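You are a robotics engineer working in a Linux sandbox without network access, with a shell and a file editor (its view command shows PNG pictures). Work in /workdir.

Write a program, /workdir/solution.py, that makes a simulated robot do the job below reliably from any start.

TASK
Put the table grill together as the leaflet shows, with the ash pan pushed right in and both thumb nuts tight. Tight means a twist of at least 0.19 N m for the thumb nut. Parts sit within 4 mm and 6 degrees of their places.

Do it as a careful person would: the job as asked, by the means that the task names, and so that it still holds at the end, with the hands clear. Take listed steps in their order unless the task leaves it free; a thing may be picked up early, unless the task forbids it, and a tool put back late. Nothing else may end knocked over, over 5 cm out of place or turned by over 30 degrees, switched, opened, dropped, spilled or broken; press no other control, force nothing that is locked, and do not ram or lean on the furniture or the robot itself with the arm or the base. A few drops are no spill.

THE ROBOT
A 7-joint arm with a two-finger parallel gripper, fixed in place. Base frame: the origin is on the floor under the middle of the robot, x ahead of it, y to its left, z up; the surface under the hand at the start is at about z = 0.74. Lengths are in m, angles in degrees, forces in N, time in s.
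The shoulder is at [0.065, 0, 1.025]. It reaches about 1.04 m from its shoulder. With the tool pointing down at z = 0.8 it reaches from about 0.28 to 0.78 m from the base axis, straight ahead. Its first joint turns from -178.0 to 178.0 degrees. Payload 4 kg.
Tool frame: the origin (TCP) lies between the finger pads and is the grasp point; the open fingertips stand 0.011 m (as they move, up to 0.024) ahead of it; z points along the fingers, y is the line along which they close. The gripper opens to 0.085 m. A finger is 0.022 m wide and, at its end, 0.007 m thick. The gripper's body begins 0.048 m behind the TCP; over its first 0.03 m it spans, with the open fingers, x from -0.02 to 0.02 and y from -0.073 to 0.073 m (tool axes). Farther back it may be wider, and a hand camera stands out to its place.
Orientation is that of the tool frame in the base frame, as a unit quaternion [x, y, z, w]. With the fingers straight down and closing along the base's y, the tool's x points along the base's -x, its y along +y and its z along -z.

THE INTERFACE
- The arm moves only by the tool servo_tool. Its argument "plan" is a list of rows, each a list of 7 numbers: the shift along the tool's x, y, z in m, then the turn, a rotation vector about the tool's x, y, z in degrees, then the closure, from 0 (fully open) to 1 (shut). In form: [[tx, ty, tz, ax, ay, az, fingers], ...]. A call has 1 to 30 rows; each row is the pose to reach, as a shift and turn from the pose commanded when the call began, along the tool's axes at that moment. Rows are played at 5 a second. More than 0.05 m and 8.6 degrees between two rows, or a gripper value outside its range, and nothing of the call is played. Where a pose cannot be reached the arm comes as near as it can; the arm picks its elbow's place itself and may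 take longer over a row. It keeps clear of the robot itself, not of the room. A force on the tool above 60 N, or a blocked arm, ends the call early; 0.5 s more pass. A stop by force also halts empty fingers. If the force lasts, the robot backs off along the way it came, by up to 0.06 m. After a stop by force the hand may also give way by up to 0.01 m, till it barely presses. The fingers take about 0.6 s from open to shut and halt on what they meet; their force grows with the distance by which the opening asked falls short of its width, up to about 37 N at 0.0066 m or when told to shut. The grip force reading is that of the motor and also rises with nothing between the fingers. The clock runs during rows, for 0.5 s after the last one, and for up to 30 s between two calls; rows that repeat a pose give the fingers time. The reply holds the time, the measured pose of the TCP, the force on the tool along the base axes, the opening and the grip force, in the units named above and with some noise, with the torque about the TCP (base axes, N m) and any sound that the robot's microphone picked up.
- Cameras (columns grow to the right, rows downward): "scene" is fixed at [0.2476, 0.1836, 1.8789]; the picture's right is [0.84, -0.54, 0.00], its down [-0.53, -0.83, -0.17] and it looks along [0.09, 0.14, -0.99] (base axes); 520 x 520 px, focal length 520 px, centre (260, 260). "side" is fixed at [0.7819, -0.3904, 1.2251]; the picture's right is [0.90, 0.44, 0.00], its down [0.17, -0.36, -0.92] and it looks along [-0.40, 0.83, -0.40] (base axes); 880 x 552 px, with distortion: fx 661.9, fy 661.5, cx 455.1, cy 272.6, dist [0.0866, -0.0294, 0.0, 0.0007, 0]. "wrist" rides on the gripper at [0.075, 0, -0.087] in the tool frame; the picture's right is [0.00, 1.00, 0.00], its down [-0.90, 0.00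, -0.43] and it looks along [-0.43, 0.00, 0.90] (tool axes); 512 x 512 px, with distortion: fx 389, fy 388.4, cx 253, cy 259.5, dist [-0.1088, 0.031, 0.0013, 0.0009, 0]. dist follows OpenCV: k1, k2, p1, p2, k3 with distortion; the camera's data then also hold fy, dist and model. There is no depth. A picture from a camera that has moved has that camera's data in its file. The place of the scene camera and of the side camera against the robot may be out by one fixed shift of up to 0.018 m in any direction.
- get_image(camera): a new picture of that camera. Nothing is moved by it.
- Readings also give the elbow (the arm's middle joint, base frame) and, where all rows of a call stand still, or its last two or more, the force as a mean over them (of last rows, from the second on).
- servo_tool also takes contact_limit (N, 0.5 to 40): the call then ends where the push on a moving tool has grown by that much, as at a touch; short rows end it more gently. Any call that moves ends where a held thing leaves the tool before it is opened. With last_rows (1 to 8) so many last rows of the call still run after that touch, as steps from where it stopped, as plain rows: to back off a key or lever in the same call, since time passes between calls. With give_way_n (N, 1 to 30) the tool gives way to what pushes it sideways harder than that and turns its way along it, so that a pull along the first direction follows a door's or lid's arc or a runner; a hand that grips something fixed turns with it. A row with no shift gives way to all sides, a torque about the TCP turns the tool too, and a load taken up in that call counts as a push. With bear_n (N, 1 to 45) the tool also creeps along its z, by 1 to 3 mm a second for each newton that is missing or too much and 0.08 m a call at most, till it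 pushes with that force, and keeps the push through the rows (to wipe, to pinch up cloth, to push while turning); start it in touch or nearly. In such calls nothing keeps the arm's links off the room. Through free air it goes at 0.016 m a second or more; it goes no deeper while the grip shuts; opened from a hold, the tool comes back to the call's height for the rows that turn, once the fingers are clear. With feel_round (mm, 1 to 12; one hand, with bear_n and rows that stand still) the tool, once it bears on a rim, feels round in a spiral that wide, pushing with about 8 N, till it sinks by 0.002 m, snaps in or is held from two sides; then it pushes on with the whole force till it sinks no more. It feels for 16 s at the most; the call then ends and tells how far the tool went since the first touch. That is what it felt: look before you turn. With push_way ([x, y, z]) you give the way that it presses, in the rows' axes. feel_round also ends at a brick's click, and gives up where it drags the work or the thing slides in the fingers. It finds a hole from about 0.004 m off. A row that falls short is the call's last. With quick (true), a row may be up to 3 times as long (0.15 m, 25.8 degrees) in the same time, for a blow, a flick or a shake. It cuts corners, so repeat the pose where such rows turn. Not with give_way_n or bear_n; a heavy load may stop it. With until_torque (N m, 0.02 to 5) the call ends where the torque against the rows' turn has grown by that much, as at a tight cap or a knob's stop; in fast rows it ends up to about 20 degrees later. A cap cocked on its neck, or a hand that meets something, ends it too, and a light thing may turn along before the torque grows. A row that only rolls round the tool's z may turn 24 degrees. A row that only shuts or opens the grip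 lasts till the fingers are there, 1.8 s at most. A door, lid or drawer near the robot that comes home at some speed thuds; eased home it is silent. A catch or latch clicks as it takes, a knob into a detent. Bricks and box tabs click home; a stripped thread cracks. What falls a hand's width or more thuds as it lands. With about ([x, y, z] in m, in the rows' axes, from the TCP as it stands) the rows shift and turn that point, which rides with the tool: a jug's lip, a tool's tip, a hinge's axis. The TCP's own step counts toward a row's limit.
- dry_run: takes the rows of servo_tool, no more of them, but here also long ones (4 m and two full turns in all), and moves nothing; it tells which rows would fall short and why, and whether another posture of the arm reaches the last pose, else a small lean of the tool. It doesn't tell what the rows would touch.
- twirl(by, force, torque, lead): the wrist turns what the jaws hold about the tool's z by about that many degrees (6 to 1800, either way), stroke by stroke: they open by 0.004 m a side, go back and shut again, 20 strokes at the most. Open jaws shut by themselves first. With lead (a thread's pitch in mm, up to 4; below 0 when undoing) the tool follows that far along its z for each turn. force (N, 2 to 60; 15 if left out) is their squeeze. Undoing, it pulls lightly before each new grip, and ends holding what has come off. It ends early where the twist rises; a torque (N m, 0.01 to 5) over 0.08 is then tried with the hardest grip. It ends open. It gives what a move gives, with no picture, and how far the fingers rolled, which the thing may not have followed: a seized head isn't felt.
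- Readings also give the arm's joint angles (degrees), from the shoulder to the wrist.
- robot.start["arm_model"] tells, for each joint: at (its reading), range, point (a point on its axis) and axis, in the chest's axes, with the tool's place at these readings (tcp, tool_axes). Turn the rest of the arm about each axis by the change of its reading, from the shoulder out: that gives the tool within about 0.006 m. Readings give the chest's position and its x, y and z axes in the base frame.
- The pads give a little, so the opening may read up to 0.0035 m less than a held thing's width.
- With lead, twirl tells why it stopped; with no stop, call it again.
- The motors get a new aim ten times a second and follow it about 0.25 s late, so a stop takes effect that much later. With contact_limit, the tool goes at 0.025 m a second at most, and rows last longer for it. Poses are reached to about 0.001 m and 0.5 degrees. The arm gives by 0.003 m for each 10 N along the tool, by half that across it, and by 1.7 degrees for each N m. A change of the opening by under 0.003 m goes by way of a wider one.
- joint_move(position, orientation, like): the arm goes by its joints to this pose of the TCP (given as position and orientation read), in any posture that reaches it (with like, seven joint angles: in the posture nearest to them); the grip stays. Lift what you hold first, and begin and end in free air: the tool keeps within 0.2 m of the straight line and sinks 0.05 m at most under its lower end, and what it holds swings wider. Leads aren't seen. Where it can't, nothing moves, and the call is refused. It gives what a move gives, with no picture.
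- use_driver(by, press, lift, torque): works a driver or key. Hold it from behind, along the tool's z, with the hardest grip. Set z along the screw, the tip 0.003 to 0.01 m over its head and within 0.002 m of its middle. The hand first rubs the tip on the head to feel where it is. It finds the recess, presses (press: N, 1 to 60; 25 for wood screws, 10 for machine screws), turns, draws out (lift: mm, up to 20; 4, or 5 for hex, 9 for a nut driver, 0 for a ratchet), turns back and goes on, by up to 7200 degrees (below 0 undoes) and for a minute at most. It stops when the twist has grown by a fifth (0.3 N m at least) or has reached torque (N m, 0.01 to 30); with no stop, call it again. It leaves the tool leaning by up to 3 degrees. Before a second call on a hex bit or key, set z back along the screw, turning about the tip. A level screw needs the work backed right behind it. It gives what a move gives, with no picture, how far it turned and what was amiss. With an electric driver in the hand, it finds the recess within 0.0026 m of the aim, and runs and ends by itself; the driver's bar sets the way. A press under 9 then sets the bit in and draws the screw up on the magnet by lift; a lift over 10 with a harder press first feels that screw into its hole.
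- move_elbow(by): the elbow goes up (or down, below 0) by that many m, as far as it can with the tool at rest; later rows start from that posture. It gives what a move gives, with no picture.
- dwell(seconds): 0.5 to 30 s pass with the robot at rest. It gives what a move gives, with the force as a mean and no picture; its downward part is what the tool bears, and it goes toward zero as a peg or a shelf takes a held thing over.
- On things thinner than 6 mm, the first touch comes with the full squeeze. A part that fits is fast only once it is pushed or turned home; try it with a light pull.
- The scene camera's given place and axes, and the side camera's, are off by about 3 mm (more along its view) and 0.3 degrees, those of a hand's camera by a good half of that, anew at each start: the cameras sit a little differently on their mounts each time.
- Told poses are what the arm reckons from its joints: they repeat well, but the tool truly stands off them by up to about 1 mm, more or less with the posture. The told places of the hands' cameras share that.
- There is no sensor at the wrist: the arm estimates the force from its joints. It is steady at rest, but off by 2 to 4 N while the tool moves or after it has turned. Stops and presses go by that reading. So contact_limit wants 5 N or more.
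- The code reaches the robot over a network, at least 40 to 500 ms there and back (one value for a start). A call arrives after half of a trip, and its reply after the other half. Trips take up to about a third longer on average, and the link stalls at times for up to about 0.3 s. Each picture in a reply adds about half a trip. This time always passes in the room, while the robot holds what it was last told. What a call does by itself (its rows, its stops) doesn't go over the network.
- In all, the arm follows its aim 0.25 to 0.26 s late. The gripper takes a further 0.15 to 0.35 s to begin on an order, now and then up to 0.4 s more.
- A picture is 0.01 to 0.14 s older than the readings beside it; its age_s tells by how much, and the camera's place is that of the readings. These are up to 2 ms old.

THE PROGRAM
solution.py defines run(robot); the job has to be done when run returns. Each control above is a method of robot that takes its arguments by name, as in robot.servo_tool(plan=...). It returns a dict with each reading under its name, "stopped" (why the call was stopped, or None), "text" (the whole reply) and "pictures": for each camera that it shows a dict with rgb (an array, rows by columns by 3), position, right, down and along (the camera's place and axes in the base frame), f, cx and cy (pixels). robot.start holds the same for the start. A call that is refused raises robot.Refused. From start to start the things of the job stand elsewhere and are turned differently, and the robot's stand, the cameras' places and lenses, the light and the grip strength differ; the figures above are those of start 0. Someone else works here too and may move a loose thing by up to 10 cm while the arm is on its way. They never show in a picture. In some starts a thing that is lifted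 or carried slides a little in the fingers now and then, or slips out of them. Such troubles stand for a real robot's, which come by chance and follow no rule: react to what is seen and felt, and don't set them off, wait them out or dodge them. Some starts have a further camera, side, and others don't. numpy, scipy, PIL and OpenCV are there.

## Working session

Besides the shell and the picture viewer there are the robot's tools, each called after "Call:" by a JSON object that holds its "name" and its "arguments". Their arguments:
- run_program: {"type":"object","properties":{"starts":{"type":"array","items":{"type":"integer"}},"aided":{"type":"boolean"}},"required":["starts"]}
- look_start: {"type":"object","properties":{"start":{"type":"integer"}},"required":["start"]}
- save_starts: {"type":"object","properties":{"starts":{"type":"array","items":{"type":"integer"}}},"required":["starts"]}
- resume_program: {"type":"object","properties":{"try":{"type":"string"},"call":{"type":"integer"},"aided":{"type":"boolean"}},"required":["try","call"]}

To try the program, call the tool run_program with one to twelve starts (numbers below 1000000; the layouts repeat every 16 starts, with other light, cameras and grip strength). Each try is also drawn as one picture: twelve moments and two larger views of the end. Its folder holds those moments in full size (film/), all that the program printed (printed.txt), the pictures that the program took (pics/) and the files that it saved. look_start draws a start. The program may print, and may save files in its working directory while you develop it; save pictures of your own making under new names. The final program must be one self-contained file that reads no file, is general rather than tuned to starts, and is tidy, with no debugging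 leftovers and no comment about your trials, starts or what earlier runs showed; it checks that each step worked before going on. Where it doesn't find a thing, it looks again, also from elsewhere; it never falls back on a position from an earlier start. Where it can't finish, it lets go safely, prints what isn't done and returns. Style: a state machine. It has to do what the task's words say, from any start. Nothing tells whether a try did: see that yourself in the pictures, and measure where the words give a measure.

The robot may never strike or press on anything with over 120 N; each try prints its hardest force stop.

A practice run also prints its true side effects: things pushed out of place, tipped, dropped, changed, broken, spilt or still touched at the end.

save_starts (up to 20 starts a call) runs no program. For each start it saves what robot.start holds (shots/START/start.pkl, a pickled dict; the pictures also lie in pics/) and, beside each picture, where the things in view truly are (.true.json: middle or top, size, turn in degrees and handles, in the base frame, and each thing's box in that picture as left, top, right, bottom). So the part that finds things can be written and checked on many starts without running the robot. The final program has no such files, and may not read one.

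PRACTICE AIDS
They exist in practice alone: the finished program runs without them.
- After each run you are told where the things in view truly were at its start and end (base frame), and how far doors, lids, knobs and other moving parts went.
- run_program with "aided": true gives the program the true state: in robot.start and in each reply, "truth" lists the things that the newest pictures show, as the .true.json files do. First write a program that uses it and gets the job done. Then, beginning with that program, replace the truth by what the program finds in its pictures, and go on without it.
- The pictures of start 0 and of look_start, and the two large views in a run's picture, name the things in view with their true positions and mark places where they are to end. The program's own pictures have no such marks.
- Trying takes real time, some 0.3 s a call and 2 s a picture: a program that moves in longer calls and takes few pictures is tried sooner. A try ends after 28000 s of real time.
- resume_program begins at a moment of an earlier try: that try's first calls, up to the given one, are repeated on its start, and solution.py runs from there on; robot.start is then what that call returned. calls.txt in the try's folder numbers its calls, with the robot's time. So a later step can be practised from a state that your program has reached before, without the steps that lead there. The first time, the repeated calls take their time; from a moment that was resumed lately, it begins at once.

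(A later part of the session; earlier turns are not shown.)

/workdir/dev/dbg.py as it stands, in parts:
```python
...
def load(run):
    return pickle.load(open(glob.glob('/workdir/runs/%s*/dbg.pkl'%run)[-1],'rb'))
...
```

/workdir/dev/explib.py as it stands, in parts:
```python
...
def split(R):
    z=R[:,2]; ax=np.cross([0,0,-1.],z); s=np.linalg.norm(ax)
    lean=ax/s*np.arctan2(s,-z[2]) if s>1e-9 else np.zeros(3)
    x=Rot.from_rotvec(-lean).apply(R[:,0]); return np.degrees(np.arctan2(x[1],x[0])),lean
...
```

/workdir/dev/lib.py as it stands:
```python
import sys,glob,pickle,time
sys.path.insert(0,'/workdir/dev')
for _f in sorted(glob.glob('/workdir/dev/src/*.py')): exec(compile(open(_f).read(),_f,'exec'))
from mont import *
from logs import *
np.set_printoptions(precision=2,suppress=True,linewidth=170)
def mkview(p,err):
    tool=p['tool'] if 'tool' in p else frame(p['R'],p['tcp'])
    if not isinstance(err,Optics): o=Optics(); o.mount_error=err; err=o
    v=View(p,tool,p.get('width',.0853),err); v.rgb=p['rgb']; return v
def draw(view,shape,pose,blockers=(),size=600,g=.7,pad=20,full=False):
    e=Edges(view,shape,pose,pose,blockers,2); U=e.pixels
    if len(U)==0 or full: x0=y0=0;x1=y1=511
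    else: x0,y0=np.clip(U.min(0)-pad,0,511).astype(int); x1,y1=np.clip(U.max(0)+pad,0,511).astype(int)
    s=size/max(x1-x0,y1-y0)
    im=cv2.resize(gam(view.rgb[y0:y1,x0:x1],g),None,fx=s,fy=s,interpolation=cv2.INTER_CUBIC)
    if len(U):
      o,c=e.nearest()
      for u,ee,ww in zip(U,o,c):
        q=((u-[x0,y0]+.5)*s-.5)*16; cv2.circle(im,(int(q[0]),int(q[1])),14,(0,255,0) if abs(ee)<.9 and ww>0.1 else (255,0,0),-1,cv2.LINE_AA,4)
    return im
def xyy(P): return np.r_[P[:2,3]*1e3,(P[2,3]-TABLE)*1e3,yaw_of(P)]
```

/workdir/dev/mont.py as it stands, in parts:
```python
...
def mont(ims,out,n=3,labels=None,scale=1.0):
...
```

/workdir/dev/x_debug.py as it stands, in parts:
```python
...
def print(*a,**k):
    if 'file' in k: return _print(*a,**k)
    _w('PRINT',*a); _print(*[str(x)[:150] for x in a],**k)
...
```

```bash
cd /workdir/runs; for d in 020*; do echo "== $d"; grep -E "PRINT (FOUND|LOST|no right)" $d/trace.txt | sed 's/  */ /g' | cut -c1-190; done
```

```text
== 020_start48
 117.7 PRINT LOST handle TRUE grill handle [0.173, 0.511, 0.76] 145.0 0 [0.748, 0.772] mine [175.5 521.6 752. ]
 138.5 PRINT FOUND coal grate 0 TRUE coal grate [0.156, 0.596, 0.753] -46.0 0 [0.74, 0.766] mine [119.7 634.4 753. ]
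 167.0 PRINT LOST coal grate TRUE coal grate [0.156, 0.596, 0.753] -46.0 0 [0.74, 0.766] mine [131.7 621.4 753. ]
 209.1 PRINT LOST cooking grid TRUE cooking grid [0.3, 0.666, 0.809] -44.0 39 [0.74, 0.878] mine [329.8 635.9 753.6]
 242.5 PRINT FOUND handle 0 TRUE grill handle [0.516, 0.165, 0.752] -68.0 0 [0.74, 0.764] mine [525.7 161.9 752. ]
 270.3 PRINT FOUND fire brick 0 TRUE fire brick [0.015, 0.652, 0.763] 148.0 0 [0.74, 0.786] mine [ 14.8 652.4 763. ]
 301.7 PRINT FOUND fire brick 0 TRUE fire brick [0.42, 0.152, 0.763] -70.0 0 [0.74, 0.786] mine [420.3 152.9 763. ]
 337.4 PRINT FOUND wind shield 1 TRUE wind shield [0.698, 0.387, 0.758] 113.0 90 [0.74, 0.775] mine [698.3 387.1 757.5]
 364.7 PRINT FOUND handle 1 TRUE grill handle [0.485, 0.27, 0.761] -44.0 19 [0.736, 0.787] mine [510.7 242.4 783. ]
 389.4 PRINT FOUND handle 1 TRUE grill handle [0.485, 0.27, 0.761] -44.0 19 [0.736, 0.787] mine [508.3 245. 783. ]
 414.1 PRINT FOUND handle 1 TRUE grill handle [0.485, 0.27, 0.761] -44.0 19 [0.736, 0.787] mine [508.3 245.1 783. ]
 444.1 PRINT FOUND fire brick 0 TRUE fire brick [0.063, 0.632, 0.752] 151.0 75 [0.739, 0.764] mine [-90.3 573.8 763. ]
 485.4 PRINT FOUND thumb nut 1 TRUE thumb nut [0.452, 0.356, 0.753] -58.0 90 [0.735, 0.771] mine [451.5 361.4 753. ]
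 517.9 PRINT FOUND thumb nut 0 TRUE thumb nut [0.375, 0.342, 0.748] 172.0 0 [0.74, 0.756] mine [375.1 342.9 748. ]
== 020_start50
 114.7 PRINT FOUND handle 0 TRUE grill handle [0.088, 0.512, 0.752] 130.0 0 [0.74, 0.764] mine [ 80.5 518.6 752. ]
 149.0 PRINT FOUND coal grate 0 TRUE coal grate [0.135, 0.642, 0.753] -44.0 0 [0.74, 0.766] mine [135.4 641.4 753. ]
 189.8 PRINT FOUND ash pan 0 TRUE ash pan [0.498, 0.315, 0.754] 104.0 0 [0.74, 0.768] mine [492.7 316.2 754. ]
 229.6 PRINT FOUND handle 0 TRUE grill handle [0.22, 0.509, 0.752] -71.0 0 [0.74, 0.764] mine [231.5 450.6 752. ]
 260.7 PRINT FOUND fire brick 2 TRUE fire brick [0.539, 0.18, 0.747] -38.0 90 [0.74, 0.754] mine [540.3 179.1 747. ]
 291.2 PRINT FOUND wind shield 1 TRUE wind shield [0.657, 0.057, 0.758] 121.0 90 [0.74, 0.775] mine [657.5 56.2 757.5]
 326.1 PRINT FOUND coal grate 0 TRUE coal grate [0.213, 0.628, 0.755] -45.0 2 [0.74, 0.77] mine [213.4 626.7 753. ]
 369.5 PRINT LOST ash pan TRUE ash pan [0.439, 0.34, 0.754] 105.0 0 [0.74, 0.768] mine [436.6 417.8 754. ]
 422.4 PRINT LOST handle TRUE grill handle [0.195, 0.543, 0.76] 129.0 13 [0.74, 0.78] mine [195.7 542.9 752. ]
 451.1 PRINT FOUND thumb nut 0 TRUE thumb nut [0.424, 0.247, 0.748] -72.0 0 [0.74, 0.756] mine [424.3 246.8 748. ]
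 474.0 PRINT FOUND thumb nut 0 TRUE thumb nut [0.424, 0.247, 0.748] -72.0 0 [0.74, 0.756] mine [424.3 246.5 748. ]
 496.9 PRINT FOUND thumb nut 0 TRUE thumb nut [0.424, 0.247, 0.748] -72.0 0 [0.74, 0.756] mine [424.4 246.5 748. ]
 519.2 PRINT FOUND thumb nut 0 TRUE thumb nut [0.424, 0.247, 0.748] -72.0 0 [0.74, 0.756] mine [424.3 246.5 748. ]
 542.1 PRINT FOUND thumb nut 0 TRUE thumb nut [0.424, 0.247, 0.748] -72.0 0 [0.74, 0.756] mine [424.2 246.5 748. ]
 564.7 PRINT FOUND thumb nut 0 TRUE thumb nut [0.424, 0.247, 0.748] -72.0 0 [0.74, 0.756] mine [424.3 246.5 748. ]
== 020_start51
 114.2 PRINT FOUND handle 0 TRUE grill handle [0.204, 0.244, 0.752] 22.0 0 [0.74, 0.764] mine [208.9 254.6 752. ]
 140.0 PRINT FOUND coal grate 0 TRUE coal grate [0.169, 0.549, 0.753] -35.0 0 [0.74, 0.766] mine [170.2 549.6 753. ]
 173.5 PRINT FOUND coal grate 0 TRUE coal grate [0.169, 0.548, 0.753] -35.0 0 [0.74, 0.766] mine [169.4 548.9 753. ]
 226.4 PRINT LOST ash pan TRUE ash pan [0.568, 0.285, 0.804] 10.0 53 [0.732, 0.876] mine [539.8 299.8 754. ]
 259.7 PRINT FOUND cooking grid 0 TRUE cooking grid [0.224, 0.716, 0.754] 142.0 0 [0.74, 0.768] mine [225.6 716.9 753.6]
 292.7 PRINT FOUND handle 0 TRUE grill handle [0.078, 0.463, 0.752] 27.0 0 [0.74, 0.764] mine [ 83.6 473.2 752. ]
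 326.6 PRINT FOUND fire brick 0 TRUE fire brick [0.034, 0.639, 0.763] 117.0 0 [0.74, 0.786] mine [ 34.3 640.2 763. ]
 357.7 PRINT FOUND wind shield 1 TRUE wind shield [0.71, 0.386, 0.758] 140.0 90 [0.74, 0.775] mine [711.6 388.3 757.5]
 389.6 PRINT FOUND coal grate 0 TRUE coal grate [0.169, 0.55, 0.753] -34.0 0 [0.74, 0.766] mine [169.2 550.8 753. ]
 413.4 PRINT FOUND handle 0 TRUE grill handle [0.078, 0.463, 0.752] 26.0 0 [0.74, 0.764] mine [ 82.5 473. 752. ]
 440.5 PRINT FOUND handle 0 TRUE grill handle [0.022, 0.431, 0.752] 24.0 0 [0.74, 0.764] mine [ 27. 441.2 752. ]
 470.2 PRINT FOUND cooking grid 0 TRUE cooking grid [0.225, 0.715, 0.754] 143.0 0 [0.74, 0.768] mine [226.2 716.4 753.6]
 504.4 PRINT FOUND fire brick 0 TRUE fire brick [0.471, 0.093, 0.763] -149.0 0 [0.74, 0.786] mine [471.9 93.6 763. ]
 537.7 PRINT FOUND fire brick 0 TRUE fire brick [0.033, 0.641, 0.763] 115.0 0 [0.74, 0.786] mine [ 33.8 641.8 763. ]
 577.7 PRINT LOST handle TRUE thumb nut [0.144, 0.424, 0.748] 146.0 2 [0.74, 0.757] mine [112.7 453. 752. ]
 615.1 PRINT FOUND thumb nut 0 TRUE thumb nut [0.384, 0.265, 0.748] 72.0 0 [0.74, 0.756] mine [384.9 266.8 748. ]
== 020_start53
 115.2 PRINT FOUND handle 0 TRUE grill handle [0.434, 0.453, 0.752] 142.0 0 [0.74, 0.764] mine [428.2 462.2 752. ]
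 152.8 PRINT FOUND coal grate 0 TRUE coal grate [0.559, 0.398, 0.753] -78.0 0 [0.74, 0.766] mine [559.5 398.8 753. ]
 192.8 PRINT FOUND ash pan 0 TRUE ash pan [0.604, -0.129, 0.754] 2.0 0 [0.74, 0.768] mine [ 606. -127.2 754. ]
 236.7 PRINT LOST cooking grid TRUE cooking grid [0.672, 0.365, 0.758] -103.0 5 [0.74, 0.776] mine [668.9 353.1 753.6]
 270.0 PRINT FOUND handle 0 TRUE grill handle [0.453, 0.302, 0.752] 162.0 0 [0.74, 0.764] mine [450. 312.4 752. ]
 301.2 PRINT FOUND fire brick 2 TRUE fire brick [0.452, 0.571, 0.747] 162.0 90 [0.74, 0.754] mine [452.7 571. 747. ]
 350.2 PRINT LOST wind shield TRUE wind shield [0.651, -0.026, 0.774] 136.0 75 [0.74, 0.807] mine [670.6 5.8 787.5]
 383.6 PRINT FOUND coal grate 0 TRUE coal grate [0.559, 0.398, 0.753] -78.0 0 [0.74, 0.766] mine [548.8 449.7 753. ]
 412.1 PRINT FOUND coal grate 0 TRUE coal grate [0.559, 0.398, 0.753] -78.0 0 [0.74, 0.766] mine [548.8 450. 753. ]
 438.1 PRINT FOUND coal grate 0 TRUE coal grate [0.559, 0.398, 0.753] -78.0 0 [0.74, 0.766] mine [548.9 450. 753. ]
 464.2 PRINT FOUND coal grate 0 TRUE coal grate [0.559, 0.398, 0.753] -78.0 0 [0.74, 0.766] mine [552.5 433.1 753. ]
 491.0 PRINT FOUND coal grate 0 TRUE coal grate [0.559, 0.398, 0.753] -78.0 0 [0.74, 0.766] mine [548.9 450. 753. ]
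 517.4 PRINT FOUND coal grate 0 TRUE coal grate [0.559, 0.398, 0.753] -78.0 0 [0.74, 0.766] mine [549.1 450. 753. ]
 534.4 PRINT FOUND coal grate 0 TRUE coal grate [0.559, 0.398, 0.753] -78.0 0 [0.74, 0.766] mine [559.6 398.5 753. ]
 590.1 PRINT LOST ash pan TRUE ash pan [0.636, -0.079, 0.761] 22.0 7 [0.737, 0.785] mine [609.6 -54.3 754. ]
 623.8 PRINT FOUND handle 1 TRUE grill handle [0.417, 0.214, 0.783] -14.0 90 [0.74, 0.826] mine [417.9 214.4 783. ]
 690.5 PRINT FOUND fire brick 2 TRUE fire brick [0.363, 0.027, 0.747] 179.0 90 [0.74, 0.754] mine [363.2 27.4 747. ]
 726.0 PRINT FOUND handle 0 TRUE grill handle [0.46, 0.248, 0.752] 163.0 0 [0.74, 0.764] mine [458.4 258.2 752. ]
== 020_start54
 134.7 PRINT FOUND handle 2 TRUE grill handle [0.447, 0.261, 0.752] 90.0 180 [0.74, 0.764] mine [447.3 260.7 752. ]
 345.2 PRINT LOST coal grate TRUE coal grate [0.521, 0.289, 0.814] 103.0 92 [0.74, 0.889] mine [539.3 260.1 753. ]
 385.5 PRINT FOUND ash pan 0 TRUE ash pan [0.57, -0.171, 0.754] -95.0 0 [0.74, 0.768] mine [ 573.4 -167.6 754. ]
 417.6 PRINT FOUND cooking grid 0 TRUE cooking grid [0.632, 0.493, 0.754] 91.0 0 [0.74, 0.768] mine [632.6 492.9 753.6]
 458.0 PRINT FOUND handle 0 TRUE grill handle [0.371, 0.056, 0.752] 46.0 0 [0.74, 0.764] mine [379.5 63. 752. ]
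 490.4 PRINT FOUND fire brick 2 TRUE fire brick [0.464, -0.164, 0.747] -99.0 90 [0.74, 0.754] mine [ 464.6 -164.6 747. ]
 527.2 PRINT FOUND wind shield 1 TRUE wind shield [0.701, -0.008, 0.758] 68.0 90 [0.74, 0.775] mine [701. -9. 757.5]
 567.3 PRINT FOUND ash pan 0 TRUE ash pan [0.57, -0.172, 0.754] -96.0 0 [0.74, 0.768] mine [ 573.1 -168.8 754. ]
 609.8 PRINT FOUND ash pan 0 TRUE ash pan [0.565, -0.159, 0.754] -100.0 0 [0.74, 0.768] mine [ 569.2 -156.7 754. ]
 644.7 PRINT FOUND handle 0 TRUE grill handle [0.398, 0.044, 0.752] 84.0 0 [0.74, 0.764] mine [401.6 44.5 752. ]
 675.4 PRINT FOUND cooking grid 0 TRUE cooking grid [0.632, 0.492, 0.754] 92.0 0 [0.74, 0.768] mine [635.7 495.2 753.6]
 705.5 PRINT FOUND fire brick 0 TRUE fire brick [0.498, 0.528, 0.763] -69.0 0 [0.74, 0.786] mine [498.1 528.3 763. ]
 741.2 PRINT FOUND handle 0 TRUE grill handle [0.414, 0.029, 0.752] 95.0 0 [0.74, 0.764] mine [412.1 29.5 752. ]
 776.5 PRINT FOUND thumb nut 0 TRUE thumb nut [0.432, -0.052, 0.748] 72.0 0 [0.74, 0.756] mine [432.2 -52.2 748. ]
 806.9 PRINT FOUND thumb nut 0 TRUE thumb nut [0.471, -0.048, 0.751] 21.0 41 [0.734, 0.768] mine [471.9 -49.8 748. ]
== 020_start57
 113.1 PRINT FOUND handle 0 TRUE grill handle [0.415, 0.315, 0.752] -48.0 0 [0.74, 0.764] mine [422.8 307.9 752. ]
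 146.5 PRINT FOUND coal grate 0 TRUE coal grate [0.034, 0.595, 0.753] -56.0 0 [0.74, 0.766] mine [ 34.3 595.5 753. ]
 189.8 PRINT LOST cooking grid TRUE cooking grid [0.415, 0.626, 0.755] 143.0 178 [0.738, 0.771] mine [385.7 546.3 753.6]
 219.1 PRINT FOUND handle 2 TRUE grill handle [0.556, 0.179, 0.752] 52.0 180 [0.74, 0.764] mine [564.8 184.3 752. ]
 355.3 PRINT FOUND fire brick 0 TRUE fire brick [0.252, 0.344, 0.763] 135.0 0 [0.74, 0.786] mine [252.9 344.4 763. ]
 398.4 PRINT LOST wind shield TRUE wind shield [0.674, 0.382, 0.768] -52.0 77 [0.74, 0.796] mine [645.7 339.8 787.5]
 433.3 PRINT FOUND coal grate 0 TRUE coal grate [0.117, 0.595, 0.753] -53.0 0 [0.74, 0.766] mine [117.8 595.2 753. ]
 471.7 PRINT FOUND handle 0 TRUE grill handle [0.378, 0.296, 0.752] 155.0 0 [0.74, 0.764] mine [373.7 305.3 752. ]
 506.3 PRINT FOUND fire brick 0 TRUE fire brick [0.35, 0.376, 0.763] 136.0 0 [0.74, 0.786] mine [350.1 375.7 763. ]
 540.0 PRINT FOUND handle 0 TRUE grill handle [0.606, 0.082, 0.752] 153.0 0 [0.74, 0.764] mine [553.3 100.8 752. ]
 572.5 PRINT FOUND thumb nut 0 TRUE thumb nut [0.54, 0.25, 0.748] -148.0 0 [0.74, 0.756] mine [539.5 249.6 748. ]
 603.5 PRINT FOUND thumb nut 0 TRUE thumb nut [0.253, 0.473, 0.748] 167.0 0 [0.74, 0.756] mine [253.1 473.3 748. ]
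== 020_start58
 120.2 PRINT FOUND handle 0 TRUE grill handle [0.112, 0.642, 0.752] 36.0 0 [0.74, 0.764] mine [118.4 651.4 752. ]
 161.2 PRINT FOUND coal grate 0 TRUE coal grate [0.283, 0.521, 0.756] -75.0 2 [0.74, 0.772] mine [283.3 521.8 753. ]
 198.3 PRINT FOUND ash pan 0 TRUE ash pan [0.643, 0.184, 0.754] -37.0 0 [0.74, 0.768] mine [645.7 190.4 754. ]
 228.8 PRINT FOUND cooking grid 0 TRUE cooking grid [0.424, 0.598, 0.754] -51.0 0 [0.74, 0.768] mine [424.1 599.7 753.6]
 259.2 PRINT FOUND handle 0 TRUE grill handle [0.25, 0.613, 0.756] 35.0 6 [0.74, 0.773] mine [257.2 622.9 752. ]
 293.3 PRINT FOUND fire brick 0 TRUE fire brick [0.466, 0.42, 0.763] 139.0 0 [0.74, 0.786] mine [466. 421.5 763. ]
 338.3 PRINT LOST coal grate TRUE coal grate [0.377, 0.502, 0.768] -93.0 12 [0.74, 0.795] mine [386.2 502.5 753. ]
 381.9 PRINT FOUND ash pan 0 TRUE ash pan [0.668, 0.296, 0.754] -48.0 0 [0.74, 0.768] mine [673.5 300.5 754. ]
 424.6 PRINT LOST handle TRUE grill handle [0.385, 0.535, 0.782] 25.0 12 [0.759, 0.804] mine [391.6 559.6 752. ]
 449.2 PRINT LOST cooking grid TRUE cooking grid [0.424, 0.598, 0.754] -51.0 0 [0.74, 0.768] mine [424.1 599.7 753.6]
 481.6 PRINT FOUND fire brick 0 TRUE fire brick [0.741, 0.033, 0.763] 139.0 0 [0.74, 0.786] mine [740.8 34.6 763. ]
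 511.6 PRINT FOUND thumb nut 0 TRUE thumb nut [0.426, 0.146, 0.748] 76.0 0 [0.74, 0.756] mine [425.6 147.9 748. ]
 543.6 PRINT FOUND thumb nut 0 TRUE thumb nut [0.486, 0.211, 0.748] 76.0 0 [0.74, 0.756] mine [486.5 212.9 748. ]
== 020_start60
 102.9 PRINT FOUND handle 0 TRUE grill handle [0.405, -0.121, 0.752] -8.0 0 [0.74, 0.764] mine [ 406.7 -125.8 752. ]
 133.0 PRINT FOUND coal grate 0 TRUE coal grate [0.541, 0.462, 0.753] 5.0 0 [0.74, 0.766] mine [541. 465.8 753. ]
 173.6 PRINT FOUND ash pan 0 TRUE ash pan [0.64, -0.034, 0.754] -79.0 0 [0.74, 0.768] mine [644.8 -37.5 754. ]
 206.1 PRINT FOUND handle 0 TRUE grill handle [0.354, -0.104, 0.752] -17.0 0 [0.74, 0.764] mine [ 356.8 -113.3 752. ]
 236.4 PRINT FOUND fire brick 0 TRUE fire brick [0.483, -0.228, 0.763] 43.0 0 [0.74, 0.786] mine [ 483.7 -227.6 763. ]
 268.2 PRINT FOUND wind shield 1 TRUE wind shield [0.767, -0.028, 0.758] 101.0 90 [0.74, 0.775] mine [769.3 -27.1 757.5]
 297.6 PRINT FOUND coal grate 0 TRUE coal grate [0.542, 0.461, 0.753] 5.0 0 [0.74, 0.766] mine [542. 464.4 753. ]
 337.3 PRINT LOST handle TRUE grill handle [0.512, 0.528, 0.76] -92.0 0 [0.748, 0.772] mine [515.7 522.2 752. ]
 373.7 PRINT FOUND fire brick 0 TRUE fire brick [0.521, -0.178, 0.763] 53.0 0 [0.74, 0.786] mine [ 521.7 -177.6 763. ]
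 409.1 PRINT FOUND handle 0 TRUE grill handle [0.381, -0.067, 0.752] -14.0 0 [0.74, 0.764] mine [383.9 -75.4 752. ]
 437.0 PRINT FOUND thumb nut 0 TRUE thumb nut [0.452, 0.132, 0.748] 46.0 0 [0.74, 0.756] mine [452.5 132.7 748. ]
 466.4 PRINT FOUND thumb nut 0 TRUE thumb nut [0.487, 0.114, 0.748] 14.0 0 [0.74, 0.756] mine [487.6 114.2 748. ]
== 020_start61
 111.9 PRINT FOUND handle 0 TRUE grill handle [0.467, 0.24, 0.752] -146.0 0 [0.74, 0.764] mine [462. 229.8 752. ]
 148.3 PRINT FOUND coal grate 0 TRUE coal grate [0.122, 0.7, 0.753] -47.0 0 [0.74, 0.766] mine [124. 698.8 753. ]
 193.0 PRINT FOUND ash pan 0 TRUE ash pan [0.499, 0.358, 0.754] -20.0 0 [0.74, 0.768] mine [498.9 364.7 754. ]
 220.0 PRINT FOUND handle 0 TRUE grill handle [0.467, 0.234, 0.752] -148.0 0 [0.74, 0.764] mine [462.4 224.1 752. ]
 251.6 PRINT FOUND handle 1 TRUE grill handle [0.424, 0.281, 0.783] 4.0 90 [0.74, 0.826] mine [425. 280.3 783. ]
 344.0 PRINT FOUND fire brick 0 TRUE fire brick [0.205, 0.399, 0.763] 66.0 0 [0.74, 0.786] mine [206.6 398.5 763. ]
 382.9 PRINT FOUND wind shield 1 TRUE wind shield [0.595, 0.085, 0.758] 179.0 90 [0.74, 0.775] mine [594.8 83.4 757.5]
 432.1 PRINT LOST coal grate TRUE coal grate [0.224, 0.683, 0.756] -53.0 3 [0.74, 0.772] mine [230.1 646.1 753. ]
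 477.6 PRINT FOUND ash pan 0 TRUE ash pan [0.501, 0.389, 0.754] -12.0 0 [0.74, 0.768] mine [513.2 406. 754. ]
 510.8 PRINT FOUND handle 0 TRUE grill handle [0.036, 0.577, 0.752] 117.0 0 [0.74, 0.764] mine [ 28.7 580.6 752. ]
 540.2 PRINT FOUND fire brick 0 TRUE fire brick [0.206, 0.399, 0.763] 66.0 0 [0.74, 0.786] mine [207.3 397.6 763. ]
 577.6 PRINT FOUND handle 0 TRUE grill handle [0.414, 0.253, 0.752] 152.0 0 [0.74, 0.764] mine [410.3 260.7 752. ]
 614.1 PRINT FOUND thumb nut 0 TRUE thumb nut [0.11, 0.486, 0.748] -99.0 0 [0.74, 0.756] mine [111.6 485.6 748. ]
 651.4 PRINT FOUND thumb nut 0 TRUE thumb nut [0.18, 0.489, 0.748] -120.0 0 [0.74, 0.756] mine [181.1 488.8 748. ]
== 020_start63
 110.9 PRINT FOUND handle 1 TRUE grill handle [0.283, 0.435, 0.752] -146.0 0 [0.74, 0.764] mine [255.6 417. 783. ]
 123.8 PRINT FOUND handle 1 TRUE grill handle [0.283, 0.435, 0.752] -146.0 0 [0.74, 0.764] mine [254.8 417. 783. ]
 148.7 PRINT FOUND handle 1 TRUE grill handle [0.283, 0.435, 0.752] -146.0 0 [0.74, 0.764] mine [254.7 416. 783. ]
 182.7 PRINT FOUND handle 0 TRUE grill handle [0.475, 0.068, 0.752] 143.0 0 [0.74, 0.764] mine [349.3 8.2 752. ]
 228.9 PRINT LOST coal grate TRUE coal grate [0.138, 0.521, 0.762] 26.0 10 [0.74, 0.784] mine [142. 517.1 753. ]
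 264.1 PRINT FOUND ash pan 0 TRUE ash pan [0.552, 0.31, 0.754] -71.0 0 [0.74, 0.768] mine [558.2 308.2 754. ]
 298.1 PRINT FOUND cooking grid 0 TRUE cooking grid [0.204, 0.686, 0.754] -43.0 0 [0.74, 0.768] mine [203.5 686.4 753.6]
 339.6 PRINT FOUND handle 1 TRUE thumb nut [0.165, 0.483, 0.749] -51.0 10 [0.739, 0.76] mine [104.8 275.1 783. ]
 372.4 PRINT FOUND handle 1 TRUE grill handle [0.283, 0.435, 0.752] -146.0 0 [0.74, 0.764] mine [257.4 418.7 783. ]
 404.3 PRINT FOUND handle 1 TRUE grill handle [0.283, 0.435, 0.752] -146.0 0 [0.74, 0.764] mine [254.7 416.7 783. ]
 416.3 PRINT FOUND handle 1 TRUE grill handle [0.283, 0.435, 0.752] -146.0 0 [0.74, 0.764] mine [256.4 417.9 783. ]
 431.5 PRINT FOUND handle 1 TRUE grill handle [0.283, 0.435, 0.752] -146.0 0 [0.74, 0.764] mine [253. 415.4 783. ]
 455.9 PRINT FOUND handle 1 TRUE grill handle [0.283, 0.435, 0.752] -146.0 0 [0.74, 0.764] mine [251.9 415.1 783. ]
 467.7 PRINT FOUND handle 1 TRUE grill handle [0.283, 0.435, 0.752] -146.0 0 [0.74, 0.764] mine [253.5 415.7 783. ]
 479.7 PRINT FOUND handle 1 TRUE grill handle [0.283, 0.435, 0.752] -146.0 0 [0.74, 0.764] mine [252.7 414.5 783. ]
 514.7 PRINT FOUND handle 0 TRUE grill handle [0.506, 0.104, 0.752] -176.0 0 [0.74, 0.764] mine [504.8 101.4 752. ]
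 543.9 PRINT FOUND fire brick 2 TRUE fire brick [0.695, 0.001, 0.747] 128.0 90 [0.74, 0.754] mine [695. 0.1 747. ]
 582.3 PRINT FOUND wind shield 1 TRUE wind shield [0.859, 0.339, 0.758] -79.0 90 [0.74, 0.775] mine [859. 338.8 757.5]
 621.2 PRINT FOUND ash pan 0 TRUE ash pan [0.554, 0.27, 0.754] -71.0 0 [0.74, 0.768] mine [561. 268.3 754. ]
 668.3 PRINT FOUND handle 2 TRUE grill handle [0.521, 0.16, 0.752] 171.0 180 [0.74, 0.764] mine [519.6 164.8 752. ]
 809.2 PRINT FOUND cooking grid 0 TRUE cooking grid [0.25, 0.63, 0.754] -54.0 0 [0.74, 0.768] mine [249.2 630.1 753.6]
 844.2 PRINT FOUND fire brick 2 TRUE fire brick [0.097, 0.646, 0.747] -22.0 90 [0.74, 0.754] mine [ 95.9 646. 747. ]
 870.3 PRINT FOUND handle 0 TRUE grill handle [0.477, 0.035, 0.752] -105.0 0 [0.74, 0.764] mine [468.8 31.9 752. ]
 897.8 PRINT FOUND handle 0 TRUE grill handle [0.481, 0.028, 0.752] -109.0 0 [0.74, 0.764] mine [470.4 23.5 752. ]
 932.2 PRINT FOUND thumb nut 0 TRUE thumb nut [0.398, 0.31, 0.748] -162.0 0 [0.74, 0.756] mine [397.2 309.9 748. ]
```

```bash
cd /workdir/dev; cat > cases.py <<'E'
# collects the seek episodes of a drop experiment
from dbg import *
import re
def episodes(run):
    D=load(run); L=open(glob.glob('/workdir/runs/%s*/trace.txt'%run)[-1]).read().split('\n'); out=[]; cur=None; drop=False
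    for l in L:
        if 'PRINT DROP' in l or 'left the tool' in l or 'not in the fingers' in l: drop=True
        if 'STATE seek ' in l: cur=dict(run=run,t=float(l.split()[0]),views=[],name=l.split('seek ')[1].split(' place')[0],drop=drop); drop=False
        elif cur is not None and '  view ' in l: cur['views'].append(int(l.split()[2]))
        elif cur is not None and ('PRINT FOUND' in l or 'PRINT LOST' in l):
            cur['result']=l.split()[2]; cur['line']=l; out.append(cur); cur=None
    for e in out:
        e['V']=[D['views'][i] for i in e['views']]; e['first']=D['views'][:11]
    return out
if __name__=='__main__':
    E=[e for r in sorted(glob.glob('/workdir/runs/020*')) for e in episodes(r.split('/')[-1])]
    for e in E: e.pop('first')
    pickle.dump(E,open('/tmp/cases.pkl','wb')); print(len(E),sum(e['drop'] for e in E)); print(E[0]['V'][0]['truth'][0], E[0]['V'][0].keys())
    B=[e for e in E if e['drop'] and (e['result']=='LOST' or (e['run'][-2:],int(e['t'])//20) in [(a,b//20) for a,b in []])]
    print([(i,e['run'][-2:],e['t'],e['name']) for i,e in enumerate(E) if e in B] if 0 else '')
    ims=[];lab=[]
    for i,e in enumerate(E):
        if e['drop'] and e['result']=='LOST':
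            ims.append(cv2.resize(gam(cv2.imdecode(e['V'][-1]['png'],1),.7),(380,380))); lab.append('%d %s %s'%(i,e['run'][-2:],e['name']))
    mont(ims,'/tmp/m0.png',5,labels=lab); print(lab)
E
python3 cases.py
```

```text
154 123
{'name': 'grill fire box', 'centre': [0.439, 0.482, 0.801], 'size': [0.336, 0.129, 0.123], 'yaw': -57.0, 'tilt': 0, 'foot_top_z': [0.74, 0.863]} dict_keys(['position', 'right', 'down', 'along', 'f', 'cx', 'cy', 'fy', 'dist', 'model', 'age_s', 'png', 'tool', 'width', 'state', 't', 'truth', 'err', 'scene', 'origin'])

['0 48 handle', '3 48 cooking grid', '21 50 ash pan', '22 50 handle', '32 51 ash pan', '43 51 handle', '48 53 cooking grid', '51 53 wind shield', '59 53 ash pan', '64 54 coal grate', '80 57 cooking grid', '83 57 wind shield', '96 58 coal grate', '98 58 handle', '110 60 handle', '122 61 coal grate', '133 63 coal grate']
```

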